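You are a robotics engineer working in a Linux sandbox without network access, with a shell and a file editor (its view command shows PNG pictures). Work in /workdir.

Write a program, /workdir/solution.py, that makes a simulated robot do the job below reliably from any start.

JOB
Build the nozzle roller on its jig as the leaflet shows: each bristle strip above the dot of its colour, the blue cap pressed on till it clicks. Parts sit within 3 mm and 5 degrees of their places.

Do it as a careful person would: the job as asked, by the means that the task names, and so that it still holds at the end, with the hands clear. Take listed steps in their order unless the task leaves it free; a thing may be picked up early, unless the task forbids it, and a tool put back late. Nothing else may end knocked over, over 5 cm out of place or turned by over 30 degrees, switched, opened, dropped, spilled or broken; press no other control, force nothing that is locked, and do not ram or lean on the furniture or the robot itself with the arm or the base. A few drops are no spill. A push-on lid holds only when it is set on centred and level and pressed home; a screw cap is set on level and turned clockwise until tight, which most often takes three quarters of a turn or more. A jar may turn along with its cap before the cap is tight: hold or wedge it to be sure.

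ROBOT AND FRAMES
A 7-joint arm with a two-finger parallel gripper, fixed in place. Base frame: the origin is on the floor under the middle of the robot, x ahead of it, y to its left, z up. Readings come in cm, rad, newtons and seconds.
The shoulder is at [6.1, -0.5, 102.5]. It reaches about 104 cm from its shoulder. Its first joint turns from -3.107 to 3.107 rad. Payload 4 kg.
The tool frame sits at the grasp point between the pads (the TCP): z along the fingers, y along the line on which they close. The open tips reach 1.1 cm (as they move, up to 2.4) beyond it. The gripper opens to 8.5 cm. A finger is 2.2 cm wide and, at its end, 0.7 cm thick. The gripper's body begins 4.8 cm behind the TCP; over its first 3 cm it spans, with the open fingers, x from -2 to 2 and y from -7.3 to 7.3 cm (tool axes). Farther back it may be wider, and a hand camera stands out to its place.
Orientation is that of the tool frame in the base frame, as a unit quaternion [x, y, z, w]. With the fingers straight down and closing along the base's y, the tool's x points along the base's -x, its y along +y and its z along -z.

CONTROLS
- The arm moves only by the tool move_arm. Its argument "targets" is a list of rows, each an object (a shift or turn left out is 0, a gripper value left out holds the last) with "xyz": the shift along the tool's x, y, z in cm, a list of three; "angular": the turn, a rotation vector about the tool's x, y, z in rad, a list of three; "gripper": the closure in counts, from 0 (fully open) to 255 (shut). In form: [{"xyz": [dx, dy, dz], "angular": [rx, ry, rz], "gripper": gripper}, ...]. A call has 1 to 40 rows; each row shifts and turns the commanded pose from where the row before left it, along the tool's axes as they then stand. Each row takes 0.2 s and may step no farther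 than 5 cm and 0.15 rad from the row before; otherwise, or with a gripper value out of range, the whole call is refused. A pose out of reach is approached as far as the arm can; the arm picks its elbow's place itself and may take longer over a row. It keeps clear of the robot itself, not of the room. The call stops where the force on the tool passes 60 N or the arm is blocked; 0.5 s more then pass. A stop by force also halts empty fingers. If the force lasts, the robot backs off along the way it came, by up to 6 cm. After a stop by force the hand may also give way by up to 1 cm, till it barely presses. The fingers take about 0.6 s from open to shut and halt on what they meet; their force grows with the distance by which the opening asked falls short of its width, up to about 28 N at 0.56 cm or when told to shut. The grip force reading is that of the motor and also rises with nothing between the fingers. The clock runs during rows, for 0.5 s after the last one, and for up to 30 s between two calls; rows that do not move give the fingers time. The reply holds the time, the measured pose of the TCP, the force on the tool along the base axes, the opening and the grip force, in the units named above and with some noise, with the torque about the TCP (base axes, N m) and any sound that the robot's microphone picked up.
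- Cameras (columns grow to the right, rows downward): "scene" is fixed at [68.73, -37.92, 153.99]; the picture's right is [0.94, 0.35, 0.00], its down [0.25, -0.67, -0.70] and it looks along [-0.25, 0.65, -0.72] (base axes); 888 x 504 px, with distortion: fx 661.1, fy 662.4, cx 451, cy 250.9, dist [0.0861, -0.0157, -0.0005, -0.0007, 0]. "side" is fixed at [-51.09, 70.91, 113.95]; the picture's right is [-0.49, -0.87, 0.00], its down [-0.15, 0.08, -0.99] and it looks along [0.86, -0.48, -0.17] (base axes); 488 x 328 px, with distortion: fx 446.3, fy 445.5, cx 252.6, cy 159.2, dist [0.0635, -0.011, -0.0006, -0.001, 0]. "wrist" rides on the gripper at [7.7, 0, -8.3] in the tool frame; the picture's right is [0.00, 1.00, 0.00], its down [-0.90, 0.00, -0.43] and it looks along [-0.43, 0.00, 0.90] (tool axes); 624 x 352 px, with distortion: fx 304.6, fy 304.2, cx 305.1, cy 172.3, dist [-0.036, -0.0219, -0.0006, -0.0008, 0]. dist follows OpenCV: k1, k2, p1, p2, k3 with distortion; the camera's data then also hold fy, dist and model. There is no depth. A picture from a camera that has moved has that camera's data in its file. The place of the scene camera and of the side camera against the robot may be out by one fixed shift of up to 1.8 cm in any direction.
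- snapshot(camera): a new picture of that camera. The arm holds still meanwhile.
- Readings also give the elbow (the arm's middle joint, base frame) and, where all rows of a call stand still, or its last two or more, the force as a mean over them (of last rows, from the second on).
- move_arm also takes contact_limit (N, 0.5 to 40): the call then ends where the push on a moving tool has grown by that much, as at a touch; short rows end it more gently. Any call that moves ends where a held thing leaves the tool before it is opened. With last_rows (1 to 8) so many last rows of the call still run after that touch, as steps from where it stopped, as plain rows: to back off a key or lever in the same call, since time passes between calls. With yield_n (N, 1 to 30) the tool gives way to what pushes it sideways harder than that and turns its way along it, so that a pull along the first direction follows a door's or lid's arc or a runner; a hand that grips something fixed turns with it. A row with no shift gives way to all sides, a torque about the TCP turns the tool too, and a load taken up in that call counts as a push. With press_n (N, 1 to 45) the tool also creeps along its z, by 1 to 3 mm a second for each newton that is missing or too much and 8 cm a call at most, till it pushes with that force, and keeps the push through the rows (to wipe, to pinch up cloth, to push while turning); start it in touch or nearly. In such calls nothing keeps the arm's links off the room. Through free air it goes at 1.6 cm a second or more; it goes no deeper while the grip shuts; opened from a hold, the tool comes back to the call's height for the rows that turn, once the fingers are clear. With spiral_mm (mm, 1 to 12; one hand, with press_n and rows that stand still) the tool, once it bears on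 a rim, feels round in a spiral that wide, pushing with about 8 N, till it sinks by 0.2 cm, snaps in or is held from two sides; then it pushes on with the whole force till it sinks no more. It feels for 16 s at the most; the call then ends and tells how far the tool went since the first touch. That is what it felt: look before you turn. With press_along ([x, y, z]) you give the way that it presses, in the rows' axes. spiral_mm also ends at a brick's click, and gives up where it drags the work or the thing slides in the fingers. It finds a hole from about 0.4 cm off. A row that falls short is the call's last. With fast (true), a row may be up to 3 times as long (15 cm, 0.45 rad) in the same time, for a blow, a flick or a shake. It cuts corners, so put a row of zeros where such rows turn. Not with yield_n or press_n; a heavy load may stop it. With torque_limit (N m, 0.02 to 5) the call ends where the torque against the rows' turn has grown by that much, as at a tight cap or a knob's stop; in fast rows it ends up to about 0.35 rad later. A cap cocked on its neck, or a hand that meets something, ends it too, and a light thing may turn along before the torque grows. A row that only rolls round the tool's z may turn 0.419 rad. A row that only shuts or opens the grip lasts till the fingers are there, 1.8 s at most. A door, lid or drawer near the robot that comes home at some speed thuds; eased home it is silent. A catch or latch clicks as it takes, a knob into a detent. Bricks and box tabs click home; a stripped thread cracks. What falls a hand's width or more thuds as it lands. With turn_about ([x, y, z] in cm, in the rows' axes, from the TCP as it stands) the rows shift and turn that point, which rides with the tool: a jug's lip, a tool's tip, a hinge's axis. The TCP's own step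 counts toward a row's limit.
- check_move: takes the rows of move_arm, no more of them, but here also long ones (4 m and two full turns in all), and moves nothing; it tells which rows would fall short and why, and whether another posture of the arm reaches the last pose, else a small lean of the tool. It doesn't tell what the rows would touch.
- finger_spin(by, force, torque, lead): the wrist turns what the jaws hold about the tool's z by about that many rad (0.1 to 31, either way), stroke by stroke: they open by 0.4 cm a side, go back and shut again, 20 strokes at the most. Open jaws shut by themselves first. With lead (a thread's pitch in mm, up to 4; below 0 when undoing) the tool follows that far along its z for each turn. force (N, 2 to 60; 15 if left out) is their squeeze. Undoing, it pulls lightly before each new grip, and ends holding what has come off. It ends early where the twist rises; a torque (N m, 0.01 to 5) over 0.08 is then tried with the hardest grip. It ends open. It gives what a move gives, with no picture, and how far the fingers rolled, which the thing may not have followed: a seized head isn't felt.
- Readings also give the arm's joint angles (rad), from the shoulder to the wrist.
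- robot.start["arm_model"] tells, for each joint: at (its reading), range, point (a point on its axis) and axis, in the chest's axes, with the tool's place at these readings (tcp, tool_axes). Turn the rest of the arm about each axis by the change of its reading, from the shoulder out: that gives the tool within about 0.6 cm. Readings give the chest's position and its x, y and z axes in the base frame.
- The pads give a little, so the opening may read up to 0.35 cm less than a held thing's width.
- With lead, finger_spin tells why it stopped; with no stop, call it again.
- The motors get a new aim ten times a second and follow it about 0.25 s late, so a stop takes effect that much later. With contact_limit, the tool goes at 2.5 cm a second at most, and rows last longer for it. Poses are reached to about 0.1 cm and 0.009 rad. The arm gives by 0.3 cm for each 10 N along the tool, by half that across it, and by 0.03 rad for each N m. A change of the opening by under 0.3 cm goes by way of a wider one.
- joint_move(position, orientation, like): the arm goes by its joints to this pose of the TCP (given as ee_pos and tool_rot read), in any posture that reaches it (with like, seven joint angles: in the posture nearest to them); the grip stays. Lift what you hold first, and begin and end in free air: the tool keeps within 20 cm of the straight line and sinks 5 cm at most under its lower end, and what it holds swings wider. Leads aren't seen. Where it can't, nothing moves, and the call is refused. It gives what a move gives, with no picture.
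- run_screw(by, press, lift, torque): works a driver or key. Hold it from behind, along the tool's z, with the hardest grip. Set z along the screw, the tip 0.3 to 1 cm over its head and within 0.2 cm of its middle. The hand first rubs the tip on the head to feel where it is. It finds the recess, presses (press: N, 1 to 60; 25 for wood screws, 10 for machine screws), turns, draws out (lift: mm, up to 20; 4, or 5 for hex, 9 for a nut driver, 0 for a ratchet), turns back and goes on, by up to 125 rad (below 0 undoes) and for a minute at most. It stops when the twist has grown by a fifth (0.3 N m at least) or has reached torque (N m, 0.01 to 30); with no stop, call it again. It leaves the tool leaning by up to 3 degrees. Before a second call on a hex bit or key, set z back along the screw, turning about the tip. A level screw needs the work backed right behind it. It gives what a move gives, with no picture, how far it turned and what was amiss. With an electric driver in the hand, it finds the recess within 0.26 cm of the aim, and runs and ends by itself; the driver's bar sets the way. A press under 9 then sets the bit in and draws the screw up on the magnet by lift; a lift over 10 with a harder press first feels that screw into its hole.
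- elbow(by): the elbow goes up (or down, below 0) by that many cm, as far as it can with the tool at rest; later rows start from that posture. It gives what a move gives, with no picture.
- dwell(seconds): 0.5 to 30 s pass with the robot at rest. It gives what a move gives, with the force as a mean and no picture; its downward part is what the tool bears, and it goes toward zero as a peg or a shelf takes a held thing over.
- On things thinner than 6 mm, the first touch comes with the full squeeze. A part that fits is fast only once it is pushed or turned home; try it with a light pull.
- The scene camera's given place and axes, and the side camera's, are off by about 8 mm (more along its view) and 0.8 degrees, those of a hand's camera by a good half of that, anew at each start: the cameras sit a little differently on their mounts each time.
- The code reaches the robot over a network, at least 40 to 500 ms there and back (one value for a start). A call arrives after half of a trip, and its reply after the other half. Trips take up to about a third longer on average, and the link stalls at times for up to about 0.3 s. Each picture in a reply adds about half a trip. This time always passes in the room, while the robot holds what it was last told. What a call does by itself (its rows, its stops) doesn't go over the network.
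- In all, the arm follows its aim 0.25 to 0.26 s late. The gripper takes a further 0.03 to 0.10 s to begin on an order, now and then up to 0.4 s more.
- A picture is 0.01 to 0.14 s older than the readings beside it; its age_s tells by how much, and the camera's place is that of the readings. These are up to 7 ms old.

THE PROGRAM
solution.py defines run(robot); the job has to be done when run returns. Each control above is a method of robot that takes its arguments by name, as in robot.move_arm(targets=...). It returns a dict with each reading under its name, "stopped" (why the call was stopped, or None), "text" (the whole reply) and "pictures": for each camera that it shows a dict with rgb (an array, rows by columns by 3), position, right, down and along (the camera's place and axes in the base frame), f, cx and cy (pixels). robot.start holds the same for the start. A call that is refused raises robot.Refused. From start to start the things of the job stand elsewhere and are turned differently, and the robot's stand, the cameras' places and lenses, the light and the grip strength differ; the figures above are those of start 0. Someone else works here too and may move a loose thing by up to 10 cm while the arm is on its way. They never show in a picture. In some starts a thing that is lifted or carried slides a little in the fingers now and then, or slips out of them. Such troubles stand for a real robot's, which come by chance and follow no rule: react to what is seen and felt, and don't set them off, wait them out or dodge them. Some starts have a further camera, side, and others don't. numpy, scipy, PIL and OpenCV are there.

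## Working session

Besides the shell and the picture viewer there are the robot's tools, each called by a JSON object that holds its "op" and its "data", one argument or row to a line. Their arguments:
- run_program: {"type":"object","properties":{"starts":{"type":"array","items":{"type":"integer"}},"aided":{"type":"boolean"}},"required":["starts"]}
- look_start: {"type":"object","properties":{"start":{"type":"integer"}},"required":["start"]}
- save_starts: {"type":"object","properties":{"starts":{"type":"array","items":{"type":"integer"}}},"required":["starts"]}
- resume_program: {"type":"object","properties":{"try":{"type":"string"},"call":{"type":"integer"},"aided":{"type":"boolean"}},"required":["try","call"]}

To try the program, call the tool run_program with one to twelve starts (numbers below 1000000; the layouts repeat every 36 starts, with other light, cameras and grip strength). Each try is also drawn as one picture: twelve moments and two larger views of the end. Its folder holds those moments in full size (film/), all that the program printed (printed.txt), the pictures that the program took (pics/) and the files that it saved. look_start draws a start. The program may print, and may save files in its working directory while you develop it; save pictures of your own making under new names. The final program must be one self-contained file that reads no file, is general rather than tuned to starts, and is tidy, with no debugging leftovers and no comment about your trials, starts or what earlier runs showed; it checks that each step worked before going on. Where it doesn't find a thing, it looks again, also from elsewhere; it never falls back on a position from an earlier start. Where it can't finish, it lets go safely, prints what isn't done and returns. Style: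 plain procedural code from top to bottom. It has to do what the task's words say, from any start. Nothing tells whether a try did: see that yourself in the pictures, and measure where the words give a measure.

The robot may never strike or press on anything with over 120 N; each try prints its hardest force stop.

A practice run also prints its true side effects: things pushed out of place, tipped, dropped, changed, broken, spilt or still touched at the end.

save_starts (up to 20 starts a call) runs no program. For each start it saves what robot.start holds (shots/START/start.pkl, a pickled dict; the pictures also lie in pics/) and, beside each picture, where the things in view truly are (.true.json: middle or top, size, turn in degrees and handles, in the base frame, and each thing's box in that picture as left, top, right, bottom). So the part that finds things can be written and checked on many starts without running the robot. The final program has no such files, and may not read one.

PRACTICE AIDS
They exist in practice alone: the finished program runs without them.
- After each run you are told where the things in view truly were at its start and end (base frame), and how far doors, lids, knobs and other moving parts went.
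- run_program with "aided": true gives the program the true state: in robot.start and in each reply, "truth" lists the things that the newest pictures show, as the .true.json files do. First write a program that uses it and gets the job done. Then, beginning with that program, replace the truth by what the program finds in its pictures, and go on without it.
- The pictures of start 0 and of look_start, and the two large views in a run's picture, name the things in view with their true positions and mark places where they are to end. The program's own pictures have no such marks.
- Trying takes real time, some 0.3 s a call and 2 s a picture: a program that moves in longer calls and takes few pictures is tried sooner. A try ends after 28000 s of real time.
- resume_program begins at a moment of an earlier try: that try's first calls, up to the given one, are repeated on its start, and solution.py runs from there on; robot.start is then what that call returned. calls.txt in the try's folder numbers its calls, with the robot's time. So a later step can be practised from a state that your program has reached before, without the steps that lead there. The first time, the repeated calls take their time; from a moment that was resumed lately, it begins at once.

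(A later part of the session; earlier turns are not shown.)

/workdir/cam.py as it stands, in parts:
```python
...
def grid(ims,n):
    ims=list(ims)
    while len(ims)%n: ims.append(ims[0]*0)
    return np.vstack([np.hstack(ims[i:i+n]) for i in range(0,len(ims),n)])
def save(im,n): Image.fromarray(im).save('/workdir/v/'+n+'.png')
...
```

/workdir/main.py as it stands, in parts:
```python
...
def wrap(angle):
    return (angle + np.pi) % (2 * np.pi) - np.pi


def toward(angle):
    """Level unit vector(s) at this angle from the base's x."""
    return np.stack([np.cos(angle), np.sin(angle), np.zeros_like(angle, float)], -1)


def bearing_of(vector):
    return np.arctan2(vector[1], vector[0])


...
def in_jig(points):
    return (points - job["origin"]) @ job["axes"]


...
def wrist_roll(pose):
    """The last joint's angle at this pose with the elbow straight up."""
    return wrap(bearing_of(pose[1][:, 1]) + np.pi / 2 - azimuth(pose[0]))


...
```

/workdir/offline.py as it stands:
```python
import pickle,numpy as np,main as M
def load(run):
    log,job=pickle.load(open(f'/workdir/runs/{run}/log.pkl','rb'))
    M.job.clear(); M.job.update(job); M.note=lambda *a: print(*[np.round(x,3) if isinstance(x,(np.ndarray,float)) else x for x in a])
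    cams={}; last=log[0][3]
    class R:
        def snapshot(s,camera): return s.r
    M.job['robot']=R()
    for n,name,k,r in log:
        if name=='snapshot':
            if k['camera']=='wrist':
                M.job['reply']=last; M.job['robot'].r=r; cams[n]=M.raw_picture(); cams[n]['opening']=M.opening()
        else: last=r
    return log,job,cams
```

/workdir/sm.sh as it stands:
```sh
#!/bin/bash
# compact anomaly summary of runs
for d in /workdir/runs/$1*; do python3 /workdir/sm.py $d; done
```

{"op": "run_program", "data": {
  "starts": [5,6,8,10,12,13,14,16,18,19]
}}

```text
start 5: the program ran to its end; ended at 504 s after 245 calls; force stops 0; side effects: none; picture: runs/020_start5/film.png
truly, at the start (base frame, cm): yellow bristle strip middle [44.9, 20.2, 78.5], turned -45.0 degrees; green bristle strip middle [52.0, 27.2, 78.5], turned -45.0 degrees; yellow bristle strip middle [55.5, 30.8, 78.5], turned -45.0 degrees; green bristle strip middle [48.4, 23.7, 78.5], turned -45.0 degrees; red thread guard middle [38.6, 17.1, 72.4], turned -57.0 degrees; white toothed pulley middle [74.0, 15.2, 72.6], turned 77.0 degrees; sealed bearing middle [62.0, -4.7, 72.4], turned 154.0 degrees; blue bearing cap middle [65.4, 5.2, 72.9], turned 90.0 degrees; electric cross screwdriver middle [41.6, 54.4, 87.9], turned -45.0 degrees; red belt middle [22.6, 38.8, 74.1], turned -45.0 degrees
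truly, at the end (base frame, cm): yellow bristle strip middle [61.4, 20.6, 80.2], turned 133.0 degrees; green bristle strip middle [61.4, 17.6, 80.1], turned -135.0 degrees; yellow bristle strip middle [64.4, 17.6, 80.2], turned -45.0 degrees; green bristle strip middle [64.4, 20.6, 80.2], turned 45.0 degrees; red thread guard middle [62.9, 19.1, 86.6], turned -48.0 degrees; white toothed pulley middle [63.0, 19.1, 87.7], turned 77.0 degrees; sealed bearing middle [62.9, 19.1, 88.7], turned -172.0 degrees; blue bearing cap middle [62.9, 19.1, 89.4], turned 105.0 degrees; leaflet middle [75.8, 30.5, 86.8], turned -44.0 degrees; red scrap tray middle [37.3, 34.5, 73.2], turned -45.0 degrees; electric cross screwdriver middle [41.6, 54.4, 87.9], turned -45.0 degrees
truly, parts that move: way bar (green end pushed in: it drives in; red: o slides from -5 (shut) to 5 (open) mm: -5 at the start, -5 to -5 on the way, -5 at the end; electric cross screwdriver shaft turns from 0 (shut) to 360 (open) degrees: 0 at the start, 0 to 0 on the way, 0 at the end
The roller is built.

start 6: the program ran to its end; ended at 502 s after 236 calls; force stops 0; side effects: none; picture: runs/020_start6/film.png
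truly, at the start (base frame, cm): yellow bristle strip middle [34.3, 30.8, 78.5], turned -45.0 degrees; green bristle strip middle [41.4, 37.8, 78.5], turned -45.0 degrees; yellow bristle strip middle [44.9, 41.4, 78.5], turned -45.0 degrees; green bristle strip middle [37.8, 34.3, 78.5], turned -45.0 degrees; red thread guard middle [41.4, 16.2, 72.4], turned 82.0 degrees; white toothed pulley middle [29.1, 26.8, 72.6], turned 17.0 degrees; sealed bearing middle [65.4, 28.8, 72.4], turned 136.0 degrees; blue bearing cap middle [49.0, 14.0, 72.9], turned 174.0 degrees
truly, at the end (base frame, cm): yellow bristle strip middle [53.8, 28.2, 80.2], turned -45.0 degrees; green bristle strip middle [53.8, 31.2, 80.2], turned 45.0 degrees; yellow bristle strip middle [50.8, 31.2, 80.2], turned 135.0 degrees; green bristle strip middle [50.9, 28.2, 80.2], turned -135.0 degrees; red thread guard middle [52.3, 29.7, 86.6], turned 132.0 degrees; white toothed pulley middle [52.4, 29.7, 87.7], turned 3.0 degrees; sealed bearing middle [52.3, 29.7, 88.7], turned 162.0 degrees; blue bearing cap middle [52.3, 29.7, 89.4], turned -149.0 degrees; leaflet middle [65.7, 43.9, 86.8], turned -44.0 degrees; red scrap tray middle [26.7, 45.1, 73.2], turned -45.0 degrees; electric cross screwdriver middle [31.0, 65.0, 87.9], turned -45.0 degrees
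truly, parts that move: way bar (green end pushed in: it drives in; red: o slides from -5 (shut) to 5 (open) mm: -5 at the start, -5 to -5 on the way, -5 at the end; electric cross screwdriver shaft turns from 0 (shut) to 360 (open) degrees: 0 at the start, 0 to 0 on the way, 0 at the end
The roller is built.

start 8: the program ran to its end; ended at 148 s after 73 calls; force stops 0; side effects: none; picture: runs/020_start8/film.png
truly, at the start (base frame, cm): yellow bristle strip middle [44.9, 20.2, 78.5], turned -45.0 degrees; green bristle strip middle [52.0, 27.2, 78.5], turned -45.0 degrees; yellow bristle strip middle [55.5, 30.8, 78.5], turned -45.0 degrees; green bristle strip middle [48.4, 23.7, 78.5], turned -45.0 degrees; red thread guard middle [79.7, 12.8, 72.4], turned -48.0 degrees; white toothed pulley middle [47.9, 7.0, 72.6], turned -173.0 degrees; sealed bearing middle [49.4, 15.0, 72.4], turned 107.0 degrees; blue bearing cap middle [72.0, 11.8, 72.9], turned 71.0 degrees
truly, at the end (base frame, cm): yellow bristle strip middle [48.7, 17.2, 73.2], turned 45.0 degrees; green bristle strip middle [52.0, 27.2, 78.5], turned -45.0 degrees; yellow bristle strip middle [55.5, 30.8, 78.5], turned -45.0 degrees; green bristle strip middle [48.4, 23.7, 78.5], turned -45.0 degrees; red thread guard middle [79.7, 12.8, 72.4], turned -48.0 degrees; white toothed pulley middle [47.9, 7.0, 72.6], turned -173.0 degrees; sealed bearing middle [49.4, 15.0, 72.4], turned 107.0 degrees; blue bearing cap middle [72.0, 11.8, 72.9], turned 71.0 degrees; leaflet middle [77.1, 33.7, 86.8], turned -45.0 degrees; electric cross screwdriver middle [41.6, 54.4, 87.9], turned -45.0 degrees; way bar (green end pushed in: it drives in; red: o middle [42.0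, 54.7, 82.8], slid to -0.5 (shut -0.5, open 0.5); red scrap tray middle [37.3, 34.5, 73.2], turned -45.0 degrees; electric cross screwdriver shaft middle [41.6, 54.3, 77.5], turned to 0.0 degrees (shut 0.0, open 360.0)
truly, parts that move: way bar (green end pushed in: it drives in; red: o slides from -5 (shut) to 5 (open) mm: -5 at the start, -5 to -5 on the way, -5 at the end; electric cross screwdriver shaft turns from 0 (shut) to 360 (open) degrees: 0 at the start, 0 to 0 on the way, 0 at the end
Stopped: a yellow strip could not be fitted.
Not done: yellow strip, yellow strip, green strip, green strip, guard, pulley, bearing, cap

start 10: the program ran to its end; ended at 173 s after 87 calls; force stops 0; side effects: none; picture: runs/020_start10/film.png
truly, at the start (base frame, cm): yellow bristle strip middle [44.9, 34.3, 78.5], turned -45.0 degrees; green bristle strip middle [52.0, 41.4, 78.5], turned -45.0 degrees; yellow bristle strip middle [55.5, 44.9, 78.5], turned -45.0 degrees; green bristle strip middle [48.4, 37.8, 78.5], turned -45.0 degrees; red thread guard middle [49.4, 21.5, 72.4], turned 138.0 degrees; white toothed pulley middle [36.4, 33.2, 72.6], turned 141.0 degrees; sealed bearing middle [63.6, 22.7, 72.4], turned 84.0 degrees; blue bearing cap middle [59.2, 17.0, 72.9], turned -80.0 degrees
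truly, at the end (base frame, cm): yellow bristle strip middle [61.5, 34.7, 80.2], turned 135.0 degrees; green bristle strip middle [52.0, 41.4, 78.5], turned -45.0 degrees; yellow bristle strip middle [72.2, 20.9, 73.2], turned 153.0 degrees; green bristle strip middle [48.4, 37.8, 78.5], turned -45.0 degrees; red thread guard middle [49.4, 21.5, 72.4], turned 138.0 degrees; white toothed pulley middle [36.4, 33.2, 72.6], turned 141.0 degrees; sealed bearing middle [63.6, 22.7, 72.4], turned 84.0 degrees; blue bearing cap middle [59.2, 17.0, 72.9], turned -80.0 degrees; leaflet middle [68.8, 50.6, 86.8], turned -42.0 degrees; electric cross screwdriver middle [41.6, 68.5, 87.9], turned -45.0 degrees; way bar (green end pushed in: it drives in; red: o middle [42.0, 68.9, 82.8], slid to -0.5 (shut -0.5, open 0.5); red scrap tray middle [37.3, 48.7, 73.2], turned -45.0 degrees; electric cross screwdriver shaft middle [41.6, 68.5, 77.5], turned to 0.0 degrees (shut 0.0, open 360.0); red belt middle [22.6, 53.0, 74.1], turned -45.0 degrees
truly, parts that move: way bar (green end pushed in: it drives in; red: o slides from -5 (shut) to 5 (open) mm: -5 at the start, -5 to -5 on the way, -5 at the end; electric cross screwdriver shaft turns from 0 (shut) to 360 (open) degrees: 0 at the start, 0 to 0 on the way, 0 at the end
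Stopped: a yellow strip could not be fitted.
Not done: yellow strip, green strip, green strip, guard, pulley, bearing, cap

start 12: the program ran to its end; ended at 446 s after 235 calls; force stops 0; side effects: none; picture: runs/020_start12/film.png
truly, at the start (base frame, cm): yellow bristle strip middle [41.4, 30.8, 78.5], turned -45.0 degrees; green bristle strip middle [48.4, 37.8, 78.5], turned -45.0 degrees; yellow bristle strip middle [52.0, 41.4, 78.5], turned -45.0 degrees; green bristle strip middle [44.9, 34.3, 78.5], turned -45.0 degrees; red thread guard middle [58.7, 13.6, 72.4], turned 161.0 degrees; white toothed pulley middle [51.4, 20.1, 72.6], turned -95.0 degrees; sealed bearing middle [65.5, 17.8, 72.4], turned 86.0 degrees; blue bearing cap middle [47.4, 26.8, 72.9], turned 138.0 degrees
truly, at the end (base frame, cm): yellow bristle strip middle [57.9, 31.2, 80.2], turned 135.0 degrees; green bristle strip middle [57.9, 28.2, 80.2], turned -135.0 degrees; yellow bristle strip middle [60.9, 28.3, 80.1], turned -45.0 degrees; green bristle strip middle [60.9, 31.2, 80.2], turned 45.0 degrees; red thread guard middle [59.4, 29.7, 86.6], turned 160.0 degrees; white toothed pulley middle [59.4, 29.7, 87.7], turned -100.0 degrees; sealed bearing middle [59.4, 29.7, 88.7], turned 97.0 degrees; blue bearing cap middle [59.4, 29.7, 89.4], turned 124.0 degrees; leaflet middle [71.8, 42.8, 86.8], turned -43.0 degrees; red scrap tray middle [33.8, 45.1, 73.2], turned -45.0 degrees; electric cross screwdriver middle [38.1, 65.0, 87.9], turned -45.0 degrees
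truly, parts that move: way bar (green end pushed in: it drives in; red: o slides from -5 (shut) to 5 (open) mm: -5 at the start, -5 to -5 on the way, -5 at the end; electric cross screwdriver shaft turns from 0 (shut) to 360 (open) degrees: 0 at the start, 0 to 0 on the way, 0 at the end
The roller is built.

start 13: the program ran to its end; ended at 111 s after 60 calls; force stops 0; side effects: none; picture: runs/020_start13/film.png
truly, at the start (base frame, cm): yellow bristle strip middle [41.4, 30.8, 78.5], turned -45.0 degrees; green bristle strip middle [48.4, 37.8, 78.5], turned -45.0 degrees; yellow bristle strip middle [52.0, 41.4, 78.5], turned -45.0 degrees; green bristle strip middle [44.9, 34.3, 78.5], turned -45.0 degrees; red thread guard middle [67.8, 19.1, 72.4], turned 130.0 degrees; white toothed pulley middle [47.6, 28.1, 72.6], turned 107.0 degrees; sealed bearing middle [44.3, 16.5, 72.4], turned -100.0 degrees; blue bearing cap middle [71.7, 23.3, 72.9], turned -68.0 degrees; electric cross screwdriver middle [38.1, 65.0, 87.9], turned -45.0 degrees
truly, at the end (base frame, cm): yellow bristle strip middle [55.4, 20.8, 72.3], turned -98.0 degrees; green bristle strip middle [48.4, 37.8, 78.5], turned -45.0 degrees; yellow bristle strip middle [52.0, 41.4, 78.5], turned -45.0 degrees; green bristle strip middle [44.9, 34.3, 78.5], turned -45.0 degrees; red thread guard middle [67.8, 19.1, 72.4], turned 130.0 degrees; white toothed pulley middle [47.6, 28.1, 72.6], turned 107.0 degrees; sealed bearing middle [44.3, 16.5, 72.4], turned -100.0 degrees; blue bearing cap middle [71.7, 23.3, 72.9], turned -68.0 degrees; leaflet middle [71.2, 42.3, 86.8], turned -49.0 degrees; electric cross screwdriver middle [38.1, 65.0, 87.9],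 turned -45.0 degrees; way bar (green end pushed in: it drives in; red: o middle [38.4, 65.3, 82.8], slid to -0.5 (shut -0.5, open 0.5); red scrap tray middle [33.8, 45.1, 73.2], turned -45.0 degrees; electric cross screwdriver shaft middle [38.1, 64.9, 77.5], turned to 0.0 degrees (shut 0.0, open 360.0)
truly, parts that move: way bar (green end pushed in: it drives in; red: o slides from -5 (shut) to 5 (open) mm: -5 at the start, -5 to -5 on the way, -5 at the end; electric cross screwdriver shaft turns from 0 (shut) to 360 (open) degrees: 0 at the start, 0 to 0 on the way, 0 at the end
Stopped: a yellow strip could not be fitted.
Not done: yellow strip, yellow strip, green strip, green strip, guard, pulley, bearing, cap

start 14: the program ran to its end; ended at 492 s after 239 calls; force stops 0; side effects: none; picture: runs/020_start14/film.png
truly, at the start (base frame, cm): yellow bristle strip middle [44.9, 34.3, 78.5], turned -45.0 degrees; green bristle strip middle [52.0, 41.4, 78.5], turned -45.0 degrees; yellow bristle strip middle [55.5, 44.9, 78.5], turned -45.0 degrees; green bristle strip middle [48.4, 37.8, 78.5], turned -45.0 degrees; red thread guard middle [59.9, 22.0, 72.4], turned 44.0 degrees; white toothed pulley middle [44.5, 26.0, 72.6], turned -114.0 degrees; sealed bearing middle [64.2, 6.4, 72.4], turned 162.0 degrees; blue bearing cap middle [59.5, 12.1, 72.9], turned 41.0 degrees
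truly, at the end (base frame, cm): yellow bristle strip middle [61.5, 34.8, 80.2], turned 135.0 degrees; green bristle strip middle [61.4, 31.8, 80.1], turned -136.0 degrees; yellow bristle strip middle [64.4, 31.7, 80.2], turned -45.0 degrees; green bristle strip middle [64.4, 34.7, 80.2], turned 45.0 degrees; red thread guard middle [62.9, 33.2, 86.6], turned 63.0 degrees; white toothed pulley middle [62.9, 33.2, 87.7], turned -104.0 degrees; sealed bearing middle [62.9, 33.2, 88.7], turned -164.0 degrees; blue bearing cap middle [62.9, 33.2, 89.4], turned 58.0 degrees; leaflet middle [67.7, 47.1, 86.8], turned -46.0 degrees; red scrap tray middle [37.3, 48.7, 73.2], turned -45.0 degrees; electric cross screwdriver middle [41.6, 68.5, 87.9], turned -45.0 degrees
truly, parts that move: way bar (green end pushed in: it drives in; red: o slides from -5 (shut) to 5 (open) mm: -5 at the start, -5 to -5 on the way, -5 at the end; electric cross screwdriver shaft turns from 0 (shut) to 360 (open) degrees: 0 at the start, 0 to 0 on the way, 0 at the end
The roller is built.

start 16: the program ran to its end; ended at 533 s after 262 calls; force stops 0; side effects: none; picture: runs/020_start16/film.png
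truly, at the start (base frame, cm): yellow bristle strip middle [48.4, 23.7, 78.5], turned -45.0 degrees; green bristle strip middle [55.5, 30.8, 78.5], turned -45.0 degrees; yellow bristle strip middle [59.0, 34.3, 78.5], turned -45.0 degrees; green bristle strip middle [52.0, 27.2, 78.5], turned -45.0 degrees; red thread guard middle [73.6, 11.9, 72.4], turned -99.0 degrees; white toothed pulley middle [65.1, -2.0, 72.6], turned 37.0 degrees; sealed bearing middle [42.1, 19.4, 72.4], turned 110.0 degrees; blue bearing cap middle [55.9, 9.8, 72.9], turned -102.0 degrees
truly, at the end (base frame, cm): yellow bristle strip middle [65.0, 24.1, 80.2], turned 135.0 degrees; green bristle strip middle [64.9, 21.2, 80.2], turned -135.0 degrees; yellow bristle strip middle [68.0, 21.2, 80.2], turned -44.0 degrees; green bristle strip middle [68.0, 24.1, 80.1], turned 45.0 degrees; red thread guard middle [66.5, 22.6, 86.6], turned -109.0 degrees; white toothed pulley middle [66.5, 22.7, 87.7], turned 33.0 degrees; sealed bearing middle [66.5, 22.7, 88.7], turned 55.0 degrees; blue bearing cap middle [66.5, 22.6, 89.4], turned -117.0 degrees; leaflet middle [78.5, 37.6, 86.8], turned -43.0 degrees; red scrap tray middle [40.9, 38.1, 73.2], turned -45.0 degrees; electric cross screwdriver middle [45.2, 57.9, 87.9], turned -45.0 degrees
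truly, parts that move: way bar (green end pushed in: it drives in; red: o slides from -5 (shut) to 5 (open) mm: -5 at the start, -5 to -5 on the way, -5 at the end; electric cross screwdriver shaft turns from 0 (shut) to 360 (open) degrees: 0 at the start, 0 to 0 on the way, 0 at the end
The roller is built.

start 18: the program ran to its end; ended at 120 s after 61 calls; force stops 0; side effects: none; picture: runs/020_start18/film.png
truly, at the start (base frame, cm): yellow bristle strip middle [48.4, 16.6, 78.5], turned -45.0 degrees; green bristle strip middle [55.5, 23.7, 78.5], turned -45.0 degrees; yellow bristle strip middle [59.0, 27.2, 78.5], turned -45.0 degrees; green bristle strip middle [52.0, 20.2, 78.5], turned -45.0 degrees; red thread guard middle [79.1, 8.8, 72.4], turned 121.0 degrees; white toothed pulley middle [69.9, 22.0, 72.6], turned 102.0 degrees; sealed bearing middle [55.2, 4.6, 72.4], turned -135.0 degrees; blue bearing cap middle [71.8, 2.2, 72.9], turned -19.0 degrees; electric cross screwdriver middle [45.2, 50.9, 87.9], turned -45.0 degrees; red belt middle [26.1, 35.3, 74.1], turned -45.0 degrees; cross head screw middle [28.1, 48.7, 78.1], turned -45.0 degrees; red scrap tray middle [40.9, 31.0, 73.2], turned -45.0 degrees; way bar (green end pushed in: it drives in; red: o middle [45.5, 51.2, 82.8], slid to -0.5 (shut -0.5, open 0.5); cross head screw middle [30.5, 53.1, 78.1], turned -45.0 degrees; grey sole plate middle [21.1, 54.6, 78.6], turned -45.0 degrees; purple roller middle [10.6, 46.2, 74.3], turned -45.0 degrees
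truly, at the end (base frame, cm): yellow bristle strip middle [65.1, 21.8, 73.5], turned 91.0 degrees; green bristle strip middle [55.5, 23.7, 78.5], turned -45.0 degrees; yellow bristle strip middle [59.0, 27.2, 78.5], turned -45.0 degrees; green bristle strip middle [52.0, 20.2, 78.5], turned -45.0 degrees; red thread guard middle [79.1, 8.8, 72.4], turned 121.0 degrees; white toothed pulley middle [70.0, 22.0, 72.6], turned 102.0 degrees; sealed bearing middle [55.2, 4.6, 72.4], turned -135.0 degrees; blue bearing cap middle [71.8, 2.2, 72.9], turned -19.0 degrees; leaflet middle [80.6, 30.2, 86.8], turned -45.0 degrees; electric cross screwdriver middle [45.2, 50.9, 87.9], turned -45.0 degrees; way bar (green end pushed in: it drives in; red: o middle [45.5, 51.2, 82.8], slid to -0.5 (shut -0.5, open 0.5); red scrap tray middle [40.9, 31.0, 73.2], turned -45.0 degrees; electric cross screwdriver shaft middle [45.1, 50.8, 77.5], turned to 0.0 degrees (shut 0.0, open 360.0)
truly, parts that move: way bar (green end pushed in: it drives in; red: o slides from -5 (shut) to 5 (open) mm: -5 at the start, -5 to -5 on the way, -5 at the end; electric cross screwdriver shaft turns from 0 (shut) to 360 (open) degrees: 0 at the start, 0 to 0 on the way, 0 at the end
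Stopped: a yellow strip could not be fitted.
Not done: yellow strip, yellow strip, green strip, green strip, guard, pulley, bearing, cap

start 19: the program ran to its end; ended at 461 s after 242 calls; force stops 0; side effects: none; picture: runs/020_start19/film.png
truly, at the start (base frame, cm): yellow bristle strip middle [44.9, 20.2, 78.5], turned -45.0 degrees; green bristle strip middle [52.0, 27.2, 78.5], turned -45.0 degrees; yellow bristle strip middle [55.5, 30.8, 78.5], turned -45.0 degrees; green bristle strip middle [48.4, 23.7, 78.5], turned -45.0 degrees; red thread guard middle [66.6, -0.6, 72.4], turned 63.0 degrees; white toothed pulley middle [50.0, 6.5, 72.6], turned 146.0 degrees; sealed bearing middle [39.7, 16.2, 72.4], turned -32.0 degrees; blue bearing cap middle [51.6, 17.5, 72.9], turned -85.0 degrees
truly, at the end (base frame, cm): yellow bristle strip middle [61.4, 20.6, 80.2], turned 135.0 degrees; green bristle strip middle [61.4, 17.7, 80.2], turned -136.0 degrees; yellow bristle strip middle [64.4, 17.6, 80.2], turned -45.0 degrees; green bristle strip middle [64.4, 20.5, 80.2], turned 45.0 degrees; red thread guard middle [62.9, 19.1, 86.6], turned 74.0 degrees; white toothed pulley middle [63.0, 19.1, 87.7], turned 136.0 degrees; sealed bearing middle [62.9, 19.1, 88.7], turned -46.0 degrees; blue bearing cap middle [62.9, 19.1, 89.4], turned -115.0 degrees; leaflet middle [74.4, 32.0, 86.8], turned -50.0 degrees; red scrap tray middle [37.3, 34.5, 73.2], turned -45.0 degrees; electric cross screwdriver middle [41.6, 54.4, 87.9], turned -45.0 degrees
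truly, parts that move: way bar (green end pushed in: it drives in; red: o slides from -5 (shut) to 5 (open) mm: -5 at the start, -5 to -5 on the way, -5 at the end; electric cross screwdriver shaft turns from 0 (shut) to 360 (open) degrees: 0 at the start, 0 to 0 on the way, 0 at the end
The roller is built.
```

```bash
cd /workdir; ./sm.sh 020; cat > u30.py <<'E'
from offline import *
import sys
run=sys.argv[1]; a,b=map(int,sys.argv[2:4])
log,job,cams=load(run)
for n,name,k,r in log[a:b+1]:
    if name=='snapshot': print(n,'snap'); continue
    print(n,name,len(k.get('targets',[])),{x:y for x,y in k.items() if x!='targets'},'t %.1f'%r['t'],M.in_jig(np.array(r['ee_pos'])).round(1),'F',r['ft_force'],'w',r['grip_width'],r['grasp_force'],(r['stopped'] or '')[:90],r.get('heard') or '')
E
python3 u30.py 020_start8 31 42; python3 u30.py 020_start13 31 40
```

```text
020_start10 171s z [71.98, 71.99] felt [0.02, 0.0]
  62 HEARD thud
  68 ! strip lost
  71 strip fit 3.6 0.003 0. 0.231 [0.172 0.033 0. ] [ 0. -0. -0.001]
  74 strip fit 3.6 0.007 0. 0.308 [0.01 0.029 0. ] [ 0.002 -0. -0.001]
  77 strip fit 3.6 0.004 0. 0.115 [ 0.77 -0.36 0. ] [-0. 0. 0.]
  86 ! stopped a yellow strip could not be fitted
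020_start12 441s z [71.9, 71.98] felt [0.09, -0.0, 0.02, 0.01, -0.0, 0.04, 0.03, 0.01, -0.0]
  133 discs 4 {'guard': (0.98, [-11.8, -10.8, 0.0]), 'pulley': (1.0, [-12.4, -1.2, 0.0]), 'bearing': (0.98, [-4.1, -12.6, 0.0]), 'cap': (0.89, [-10.5, 6.6, 
  225 depth 0.875 [-0.011 -0.003 -0.875] [ 0.495 -0.354 -0.2 ]
020_start13 110s z [71.9, 71.98] felt [0.09]
  36 STOP stopped in row 24: the held thing left the tool [-4.7 7.8 29.1]
  36 HEARD thud
  42 ! strip lost
  45 strip fit 3.6 0.038 0. 0.231 [0.617 0.017 0. ] [-0.004 0. 0. ]
  48 strip fit 3.6 0.028 0. 0.231 [ 0.518 -0.034 -0. ] [ 0.002 -0. 0. ]
  51 strip fit 3.6 0.036 0. 0.038 [-1.114 0.42 0. ] [ 0. 0. -0.]
  60 ! stopped a yellow strip could not be fitted
020_start14 486s z [72.05, 72.01] felt [-0.04, -0.02, -0.04, -0.02, -0.03, -0.01, -0.01, -0.01, -0.02]
  136 discs 5 {'guard': (1.0, [-10.0, -5.8, 0.0]), 'pulley': (1.0, [-18.1, 7.8, 0.0]), 'bearing': (0.94, [-17.9, -19.7, 0.0]), 'cap': (1.0, [-17.3, -12.5, 0
  189 disc fit bearing 0.83 1. [ 0.174 0.222 -0. ] [ 0. 0. -0.]
  189 disc fit bearing 0.835 0.979 [ 0.302 -0.016 -0. ] [ 0. 0. -0.]
  202 depth 0.245 [ 0.058 0.021 -0.245] [ 0.7 0. -0.7]
  203 spiral [ 0.073 0.005 -1.735]
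020_start16 528s z [71.94, 71.97] felt [0.04, -0.01, 0.0, 0.01, 0.02, 0.01, 0.03, 0.01, 0.03]
  136 discs 5 {'guard': (1.0, [-2.6, -12.6, 0.0]), 'pulley': (0.87, [-18.3, -16.4, 0.0]), 'bearing': (0.95, [-19.5, 14.9, 0.0]), 'cap': (1.0, [-16.5, -1.5, 
  144 gripped 0. [-1.1, 0.2, 2.5] [ 0.131 -0.121 0.055]
  161 discs 5 {'guard': (1.0, [-2.8, -18.2, 0.0]), 'pulley': (0.96, [-18.5, -16.5, 0.0]), 'bearing': (0.96, [-19.5, 14.9, 0.0]), 'cap': (1.0, [-16.5, -1.5, 
  214 disc fit bearing 0.936 1. [ 0.349 -0.054 -0.001] [ 0. 0. -0.]
020_start18 120s z [72.05, 71.99] felt [-0.07]
  37 STOP stopped in row 28: the held thing left the tool [-2.2 6.1 29. ]
  37 HEARD thud
  43 ! strip lost
  46 strip fit 3.6 0.109 0. 0.192 [-1.182 0.123 0. ] [-0.004 0. 0. ]
  49 strip fit 3.6 0.118 0. 0.288 [-1.14 0.012 -0. ] [-0.01 -0. 0. ]
  52 strip fit 3.6 0.118 0. 0.269 [-1.107 0.071 0. ] [-0.01 0. 0. ]
  61 ! stopped a yellow strip could not be fitted
020_start19 456s z [71.89, 71.98] felt [0.1, 0.01, -0.0, -0.01, -0.0, 0.01, 0.01, 0.01, 0.01]
  139 discs 5 {'guard': (1.0, [-11.2, -16.5, 0.0]), 'pulley': (1.0, [-18.0, 0.2, 0.0]), 'bearing': (0.94, [-18.5, 14.3, 0.0]), 'cap': (0.91, [-9.1, 6.9, 0.0
  193 disc fit bearing 0.883 0.917 [ 0.203 -0.097 -0. ] [ 0. 0. -0.]
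  206 depth 0.199 [-0.06 -0.003 -0.199] [ 0.636 -0.495 -0.4 ]
  207 spiral [ 0.032 0.021 -1.699]
020_start5 499s z [71.95, 72.0] felt [0.05, -0.02, -0.03, -0.03, -0.03, -0.01, 0.0, -0.01, -0.01]
  140 discs 5 {'guard': (1.0, [-18.6, 15.7, 0.0]), 'pulley': (1.0, [5.1, -10.6, 0.0]), 'bearing': (0.98, [-17.4, -16.2, 0.0]), 'cap': (1.0, [-8.0, -11.5, 0.
  181 depth 0.158 [-0.065 0.023 -0.158] [-0.2 -0. 0. ]
  182 spiral [-0.005 -0.06 -2.908]
  195 disc fit bearing 0.889 0.958 [ 0.257 -0.005 -0.001] [ 0. 0. -0.]
  208 depth 0.174 [ 0.034 0.005 -0.174] [-0.33 -0.843 0.8 ]
  209 spiral [ 0.022 -0.048 -1.704]
020_start6 497s z [72.02, 72.0] felt [-0.03, -0.01, -0.0, -0.02, -0.01, -0.0, 0.01, -0.01, -0.01]
  135 discs 5 {'guard': (1.0, [-17.2, -1.8, 0.0]), 'pulley': (1.0, [-18.5, 14.3, 0.0]), 'bearing': (0.99, [8.5, -9.8, 0.0]), 'cap': (1.0, [-13.5, -8.8, 0.0]
  221 disc fit cap 0.736 0.429 [-0.063 0.021 -0.014] [-0. 0.001 0. ]
020_start8 148s z [72.01, 71.98] felt [-0.02]
  37 STOP stopped in row 26: the held thing left the tool [-3.2 6.6 28.8]
  37 HEARD thud
  43 ! strip lost
  46 strip fit 3.6 0.435 0.043 0.462 [ 0.185 -0.051 0.002] [ 0.016 0. -0.002]
  50 gripped 0. [-0.6, 0.4, 0.1] [-0.054 -0.014 -0.097]
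  55 strip fit 3.6 0.428 0.059 0.423 [ 0.213 0.05 -0. ] [ 0.006 -0. -0.004]
  59 gripped 0. [-1.1, -0.7, -0.5] [-0.036 0.045 0.025]
  64 strip fit 3.6 0.416 0.052 0.327 [ 0.098 0.102 -0.001] [-0.002 -0. 0.002]
  73 ! stopped a yellow strip could not be fitted
31 snap
32 move_arm 1 {} t 70.5 [-12.   12.3  15.4] F [-0.6, 0.4, -0.1] w 2.47 0.1  
33 move_arm 7 {'contact_limit': 4} t 72.7 [-12.   12.4  13.5] F [0.4, 0.2, -0.8] w 2.47 0.0  
34 move_arm 7 {'contact_limit': 4} t 74.9 [-12.   12.4  11.8] F [0.2, 0.5, -0.1] w 2.47 0.0  
35 move_arm 3 {} t 76.5 [-12.   12.4  11.8] F [0.3, -0.1, 0.9] w 0.39 35.5  
36 move_arm 6 {} t 78.5 [-11.8  12.3  17.1] F [-0.1, 0.4, 0.6] w 0.39 35.0  
37 move_arm 36 {} t 84.8 [-3.2  6.6 28.8] F [0.4, 0.2, 0.4] w 0.0 28.1 stopped in row 26: the held thing left the tool; the commanded pose is now the measured on thud
38 move_arm 2 {} t 86.2 [-3.2  6.7 28.8] F [0.7, 0.1, -0.1] w 2.39 0.0  
39 move_arm 2 {} t 87.6 [-3.2  6.7 28.8] F [1.0, -0.6, -0.2] w 0.0 31.5  
40 move_arm 13 {} t 91.1 [-0.1  3.1 18.5] F [-0.1, 1.5, -0.1] w 0.0 31.8  
41 move_arm 5 {'contact_limit': 5} t 93.0 [ 0.   3.1 17.2] F [0.2, 0.3, 1.1] w 0.0 30.8  
42 move_arm 3 {'contact_limit': 4} t 94.4 [ 0.1  3.2 16.9] F [0.1, -0.6, -0.3] w 0.0 31.2  
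31 move_arm 1 {} t 59.0 [-12.   12.3  15.3] F [0.5, 0.0, 0.1] w 2.4 0.0  
32 move_arm 7 {'contact_limit': 4} t 61.0 [-11.9  12.3  13.6] F [-0.7, -0.5, -0.8] w 2.4 0.1  
33 move_arm 7 {'contact_limit': 4} t 63.0 [-12.1  12.2  11.8] F [-0.5, 0.2, -0.5] w 2.4 0.2  
34 move_arm 3 {} t 64.6 [-12.1  12.2  11.8] F [0.3, -0.3, -0.6] w 0.43 41.3  
35 move_arm 6 {} t 66.4 [-12.1  12.2  17. ] F [-0.3, -0.7, -1.0] w 0.41 41.3  
36 move_arm 37 {} t 72.0 [-4.7  7.8 29.1] F [-1.0, 0.2, 0.3] w 0.02 36.2 stopped in row 24: the held thing left the tool; the commanded pose is now the measured on thud
37 move_arm 2 {} t 73.2 [-4.7  7.8 29.1] F [-0.2, 0.7, -0.1] w 2.4 0.0  
38 move_arm 2 {} t 74.4 [-4.7  7.8 29.1] F [0.2, -0.3, -0.4] w 0.0 36.6  
39 move_arm 16 {} t 78.3 [-0.   3.3 18.5] F [0.0, 0.2, -0.3] w 0.0 35.7  
40 move_arm 5 {'contact_limit': 5} t 79.9 [-0.   3.3 17.1] F [0.2, -0.3, 0.5] w 0.0 36.0  
```

```bash
cd /workdir && python3 u30.py 020_start10 56 63; cat cam.py | head -40; cat > u31.py <<'E'
from offline import *
import cam as C, cv2, sys
ims=[]
for run in sys.argv[1:]:
    log,job,cams=load(run)
    for n in sorted(cams)[-3:]: ims.append(np.clip(cams[n]['rgb'],0,255).astype(np.uint8))
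C.save(C.grid(ims,3),'a')
E
rm -f v/a.png; python3 u31.py 020_start8 020_start10 020_start13 020_start18
```

```text
56 snap
57 move_arm 1 {} t 122.5 [ 3.  12.4 15.2] F [-0.1, 0.2, 0.3] w 2.4 0.0  
58 move_arm 7 {'contact_limit': 4} t 124.5 [ 3.1 12.4 13.5] F [0.3, 0.7, -0.1] w 2.4 0.0  
59 move_arm 7 {'contact_limit': 4} t 126.7 [ 3.  12.4 11.9] F [-0.3, 0.6, 0.0] w 2.4 0.0  
60 move_arm 3 {} t 128.3 [ 3.  12.4 12. ] F [-0.1, 0.3, -0.7] w 0.42 25.8  
61 move_arm 6 {} t 130.2 [ 2.9 12.4 17.2] F [0.2, 0.2, -0.4] w 0.42 26.3  
62 move_arm 21 {} t 135.3 [ 0.1 -4.6 26.4] F [0.3, 1.4, 0.4] w 0.0 23.5  thud
63 move_arm 2 {} t 136.6 [ 0.1 -4.6 26.4] F [-0.3, -0.2, 0.1] w 2.4 0.2  
import pickle,numpy as np,cv2,glob
from PIL import Image
def K(c): return np.array([[c['f'],0,c['cx']],[0,c['fy'],c['cy']],[0,0,1]])
def ray(c,u,v):
    x,y=cv2.undistortPoints(np.array([[[u,v]]],float),K(c),np.array(c['dist'],float))[0,0]
    return x*np.array(c['right'])+y*np.array(c['down'])+np.array(c['along'])
def onz(c,u,v,z):
    r=ray(c,u,v); return c['position']+r*(z-c['position'][2])/r[2]
def proj(c,P):
    P=np.atleast_2d(P)-c['position']; q=P@np.array([c['right'],c['down'],c['along']]).T
    return cv2.projectPoints(q,np.zeros(3),np.zeros(3),K(c),np.array(c['dist'],float))[0][:,0]
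def crop(c,P,half,scale):
    u,v=np.round(proj(c,P)[0]).astype(int)
    im=cv2.copyMakeBorder(c['rgb'],300,300,300,300,cv2.BORDER_CONSTANT)[v+300-half:v+300+half,u+300-half:u+300+half]
    return cv2.resize(im,None,fx=scale,fy=scale,interpolation=cv2.INTER_CUBIC)
def grid(ims,n):
    ims=list(ims)
    while len(ims)%n: ims.append(ims[0]*0)
    return np.vstack([np.hstack(ims[i:i+n]) for i in range(0,len(ims),n)])
def save(im,n): Image.fromarray(im).save('/workdir/v/'+n+'.png')
from scipy.spatial.transform import Rotation as Rot
from scipy import ndimage as ndi
def corr(c,x):
    M=np.array([c['right'],c['down'],c['along']]).T
    c=dict(c); c['position']=c['position']+M@x[:3]; M=M@Rot.from_rotvec(x[3:6]).as_matrix(); c['right'],c['down'],c['along']=M.T
    return c
def rect(c,O,a,b,half,res=0.01,ticks=0.5):
    t=np.arange(-half,half+1e-9,res); A,B=np.meshgrid(t,-t)
    P=np.array(O)+A.reshape(-1,1)*np.array(a)+B.reshape(-1,1)*np.array(b)
    q=proj(c,P).reshape(len(t),len(t),2).astype(np.float32)
    im=cv2.remap(c['rgb'],q[...,0],q[...,1],cv2.INTER_CUBIC)
    if ticks:
        for x in np.arange(-np.floor(half/ticks)*ticks,half,ticks):
            for y in np.arange(-np.floor(half/ticks)*ticks,half,ticks):
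                cv2.circle(im,(int(round((x+half)/res)),int(round((half-y)/res))),1,(0,255,255),-1)
    return im
```

View /workdir/v/a.png

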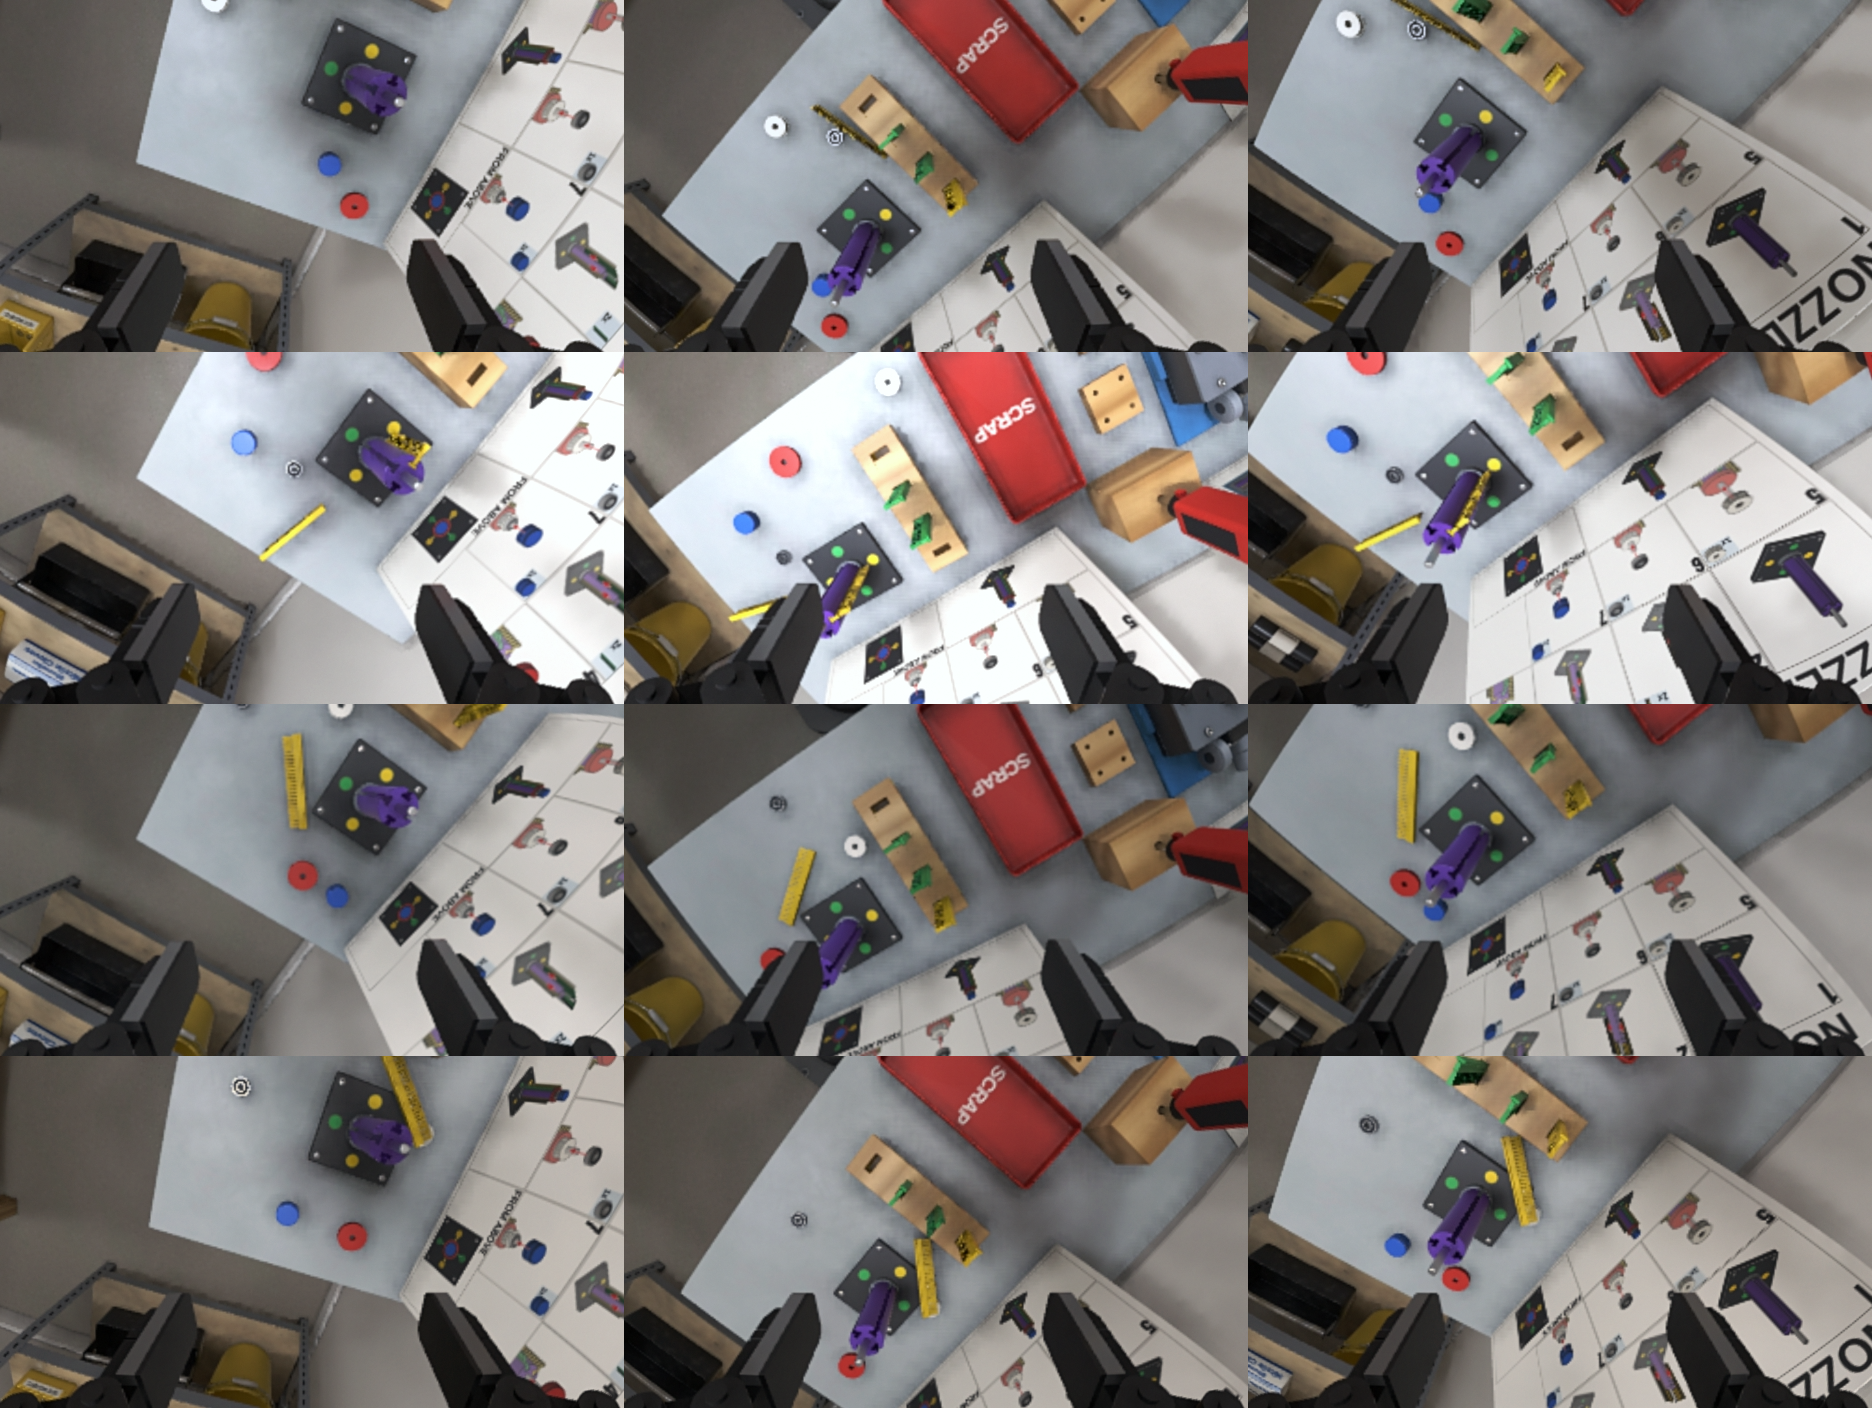

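```bash
cd /workdir && cat > u32.py <<'E'
from offline import *
import glob
def wrist(pose):
    upper, fore, hand = M.job["links"]
    stretch = pose[0] - hand * pose[1][:, 2] - M.job["shoulder"]
    length = np.linalg.norm(stretch)
    dip = np.arccos(np.clip((length ** 2 + fore ** 2 - upper ** 2) / (2 * length * fore), -1, 1))
    slope = np.arcsin(stretch[2] / length) - dip
    forearm = np.cos(slope) * M.toward(M.bearing_of(stretch)) + np.sin(slope) * M.UP
    l=forearm@pose[1]
    return np.arccos(l[2]), np.arctan2(l[1],l[0]), length
rows=[]
for d in sorted(glob.glob('runs/020*')):
    log,job=pickle.load(open(d+'/log.pkl','rb')); M.job.update(job)
    for n,name,k,r in log[3:]:
        if name=='move_arm':
            pose=np.array(r['ee_pos']),M.Rotation.from_quat(r['tool_rot']).as_matrix(); q=r['joint angles']
            b,ro,l=wrist(pose); rows.append((*q,b,ro,M.wrist_roll(pose),np.arccos(-pose[1][2,2]),l))
rows=np.array(rows); m=log[0][3]['arm_model']; print(m['range'],job['links'],job['shoulder'])
print('q min',rows[:,:7].min(0),'max',rows[:,:7].max(0))
print('bend err',np.percentile(rows[:,7]-rows[:,5],[1,50,99]))
for s in (1,-1):
  for o in (0,np.pi): print(s,o,np.percentile(M.wrap(s*rows[:,8]+o-rows[:,6]),[1,50,99]).round(2))
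print('old',np.percentile(M.wrap(rows[:,9]-rows[:,6]),[1,50,99]), 'lean max',rows[:,10].max())
print(rows[rows[:,10]>0.35][::8].round(2))
E
python3 u32.py
```

```text
[[-3.05433, 3.05433], [-2.19911, 2.19911], [-3.05433, 3.05433], [0.03491, 2.53073], [-3.05433, 3.05433], [-2.04204, 2.04204], [-3.05433, 3.05433]] [np.float64(42.08664515021362), np.float64(31.435308174089844), np.float64(30.950021001608377)] [ 6.0100e+00 -1.0000e-02  1.0249e+02]
q min [-0.393  0.419 -1.293  0.223 -1.101  0.3   -2.819] max [1.246 1.381 1.433 2.173 1.101 2.016 2.705]
bend err [-0.30153945 -0.01157627  0.00523106]
1 0 [-0.61 -0.04  0.58]
1 3.141592653589793 [-3.14  2.79  3.14]
-1 0 [-3.11  1.2   3.09]
-1 3.141592653589793 [-2.76 -0.24  2.58]
old [-0.61210166 -0.03373297  0.63779896] lean max nan
[]/workdir/u32.py:18: RuntimeWarning: invalid value encountered in arccos
  b,ro,l=wrist(pose); rows.append((*q,b,ro,M.wrist_roll(pose),np.arccos(-pose[1][2,2]),l))
```

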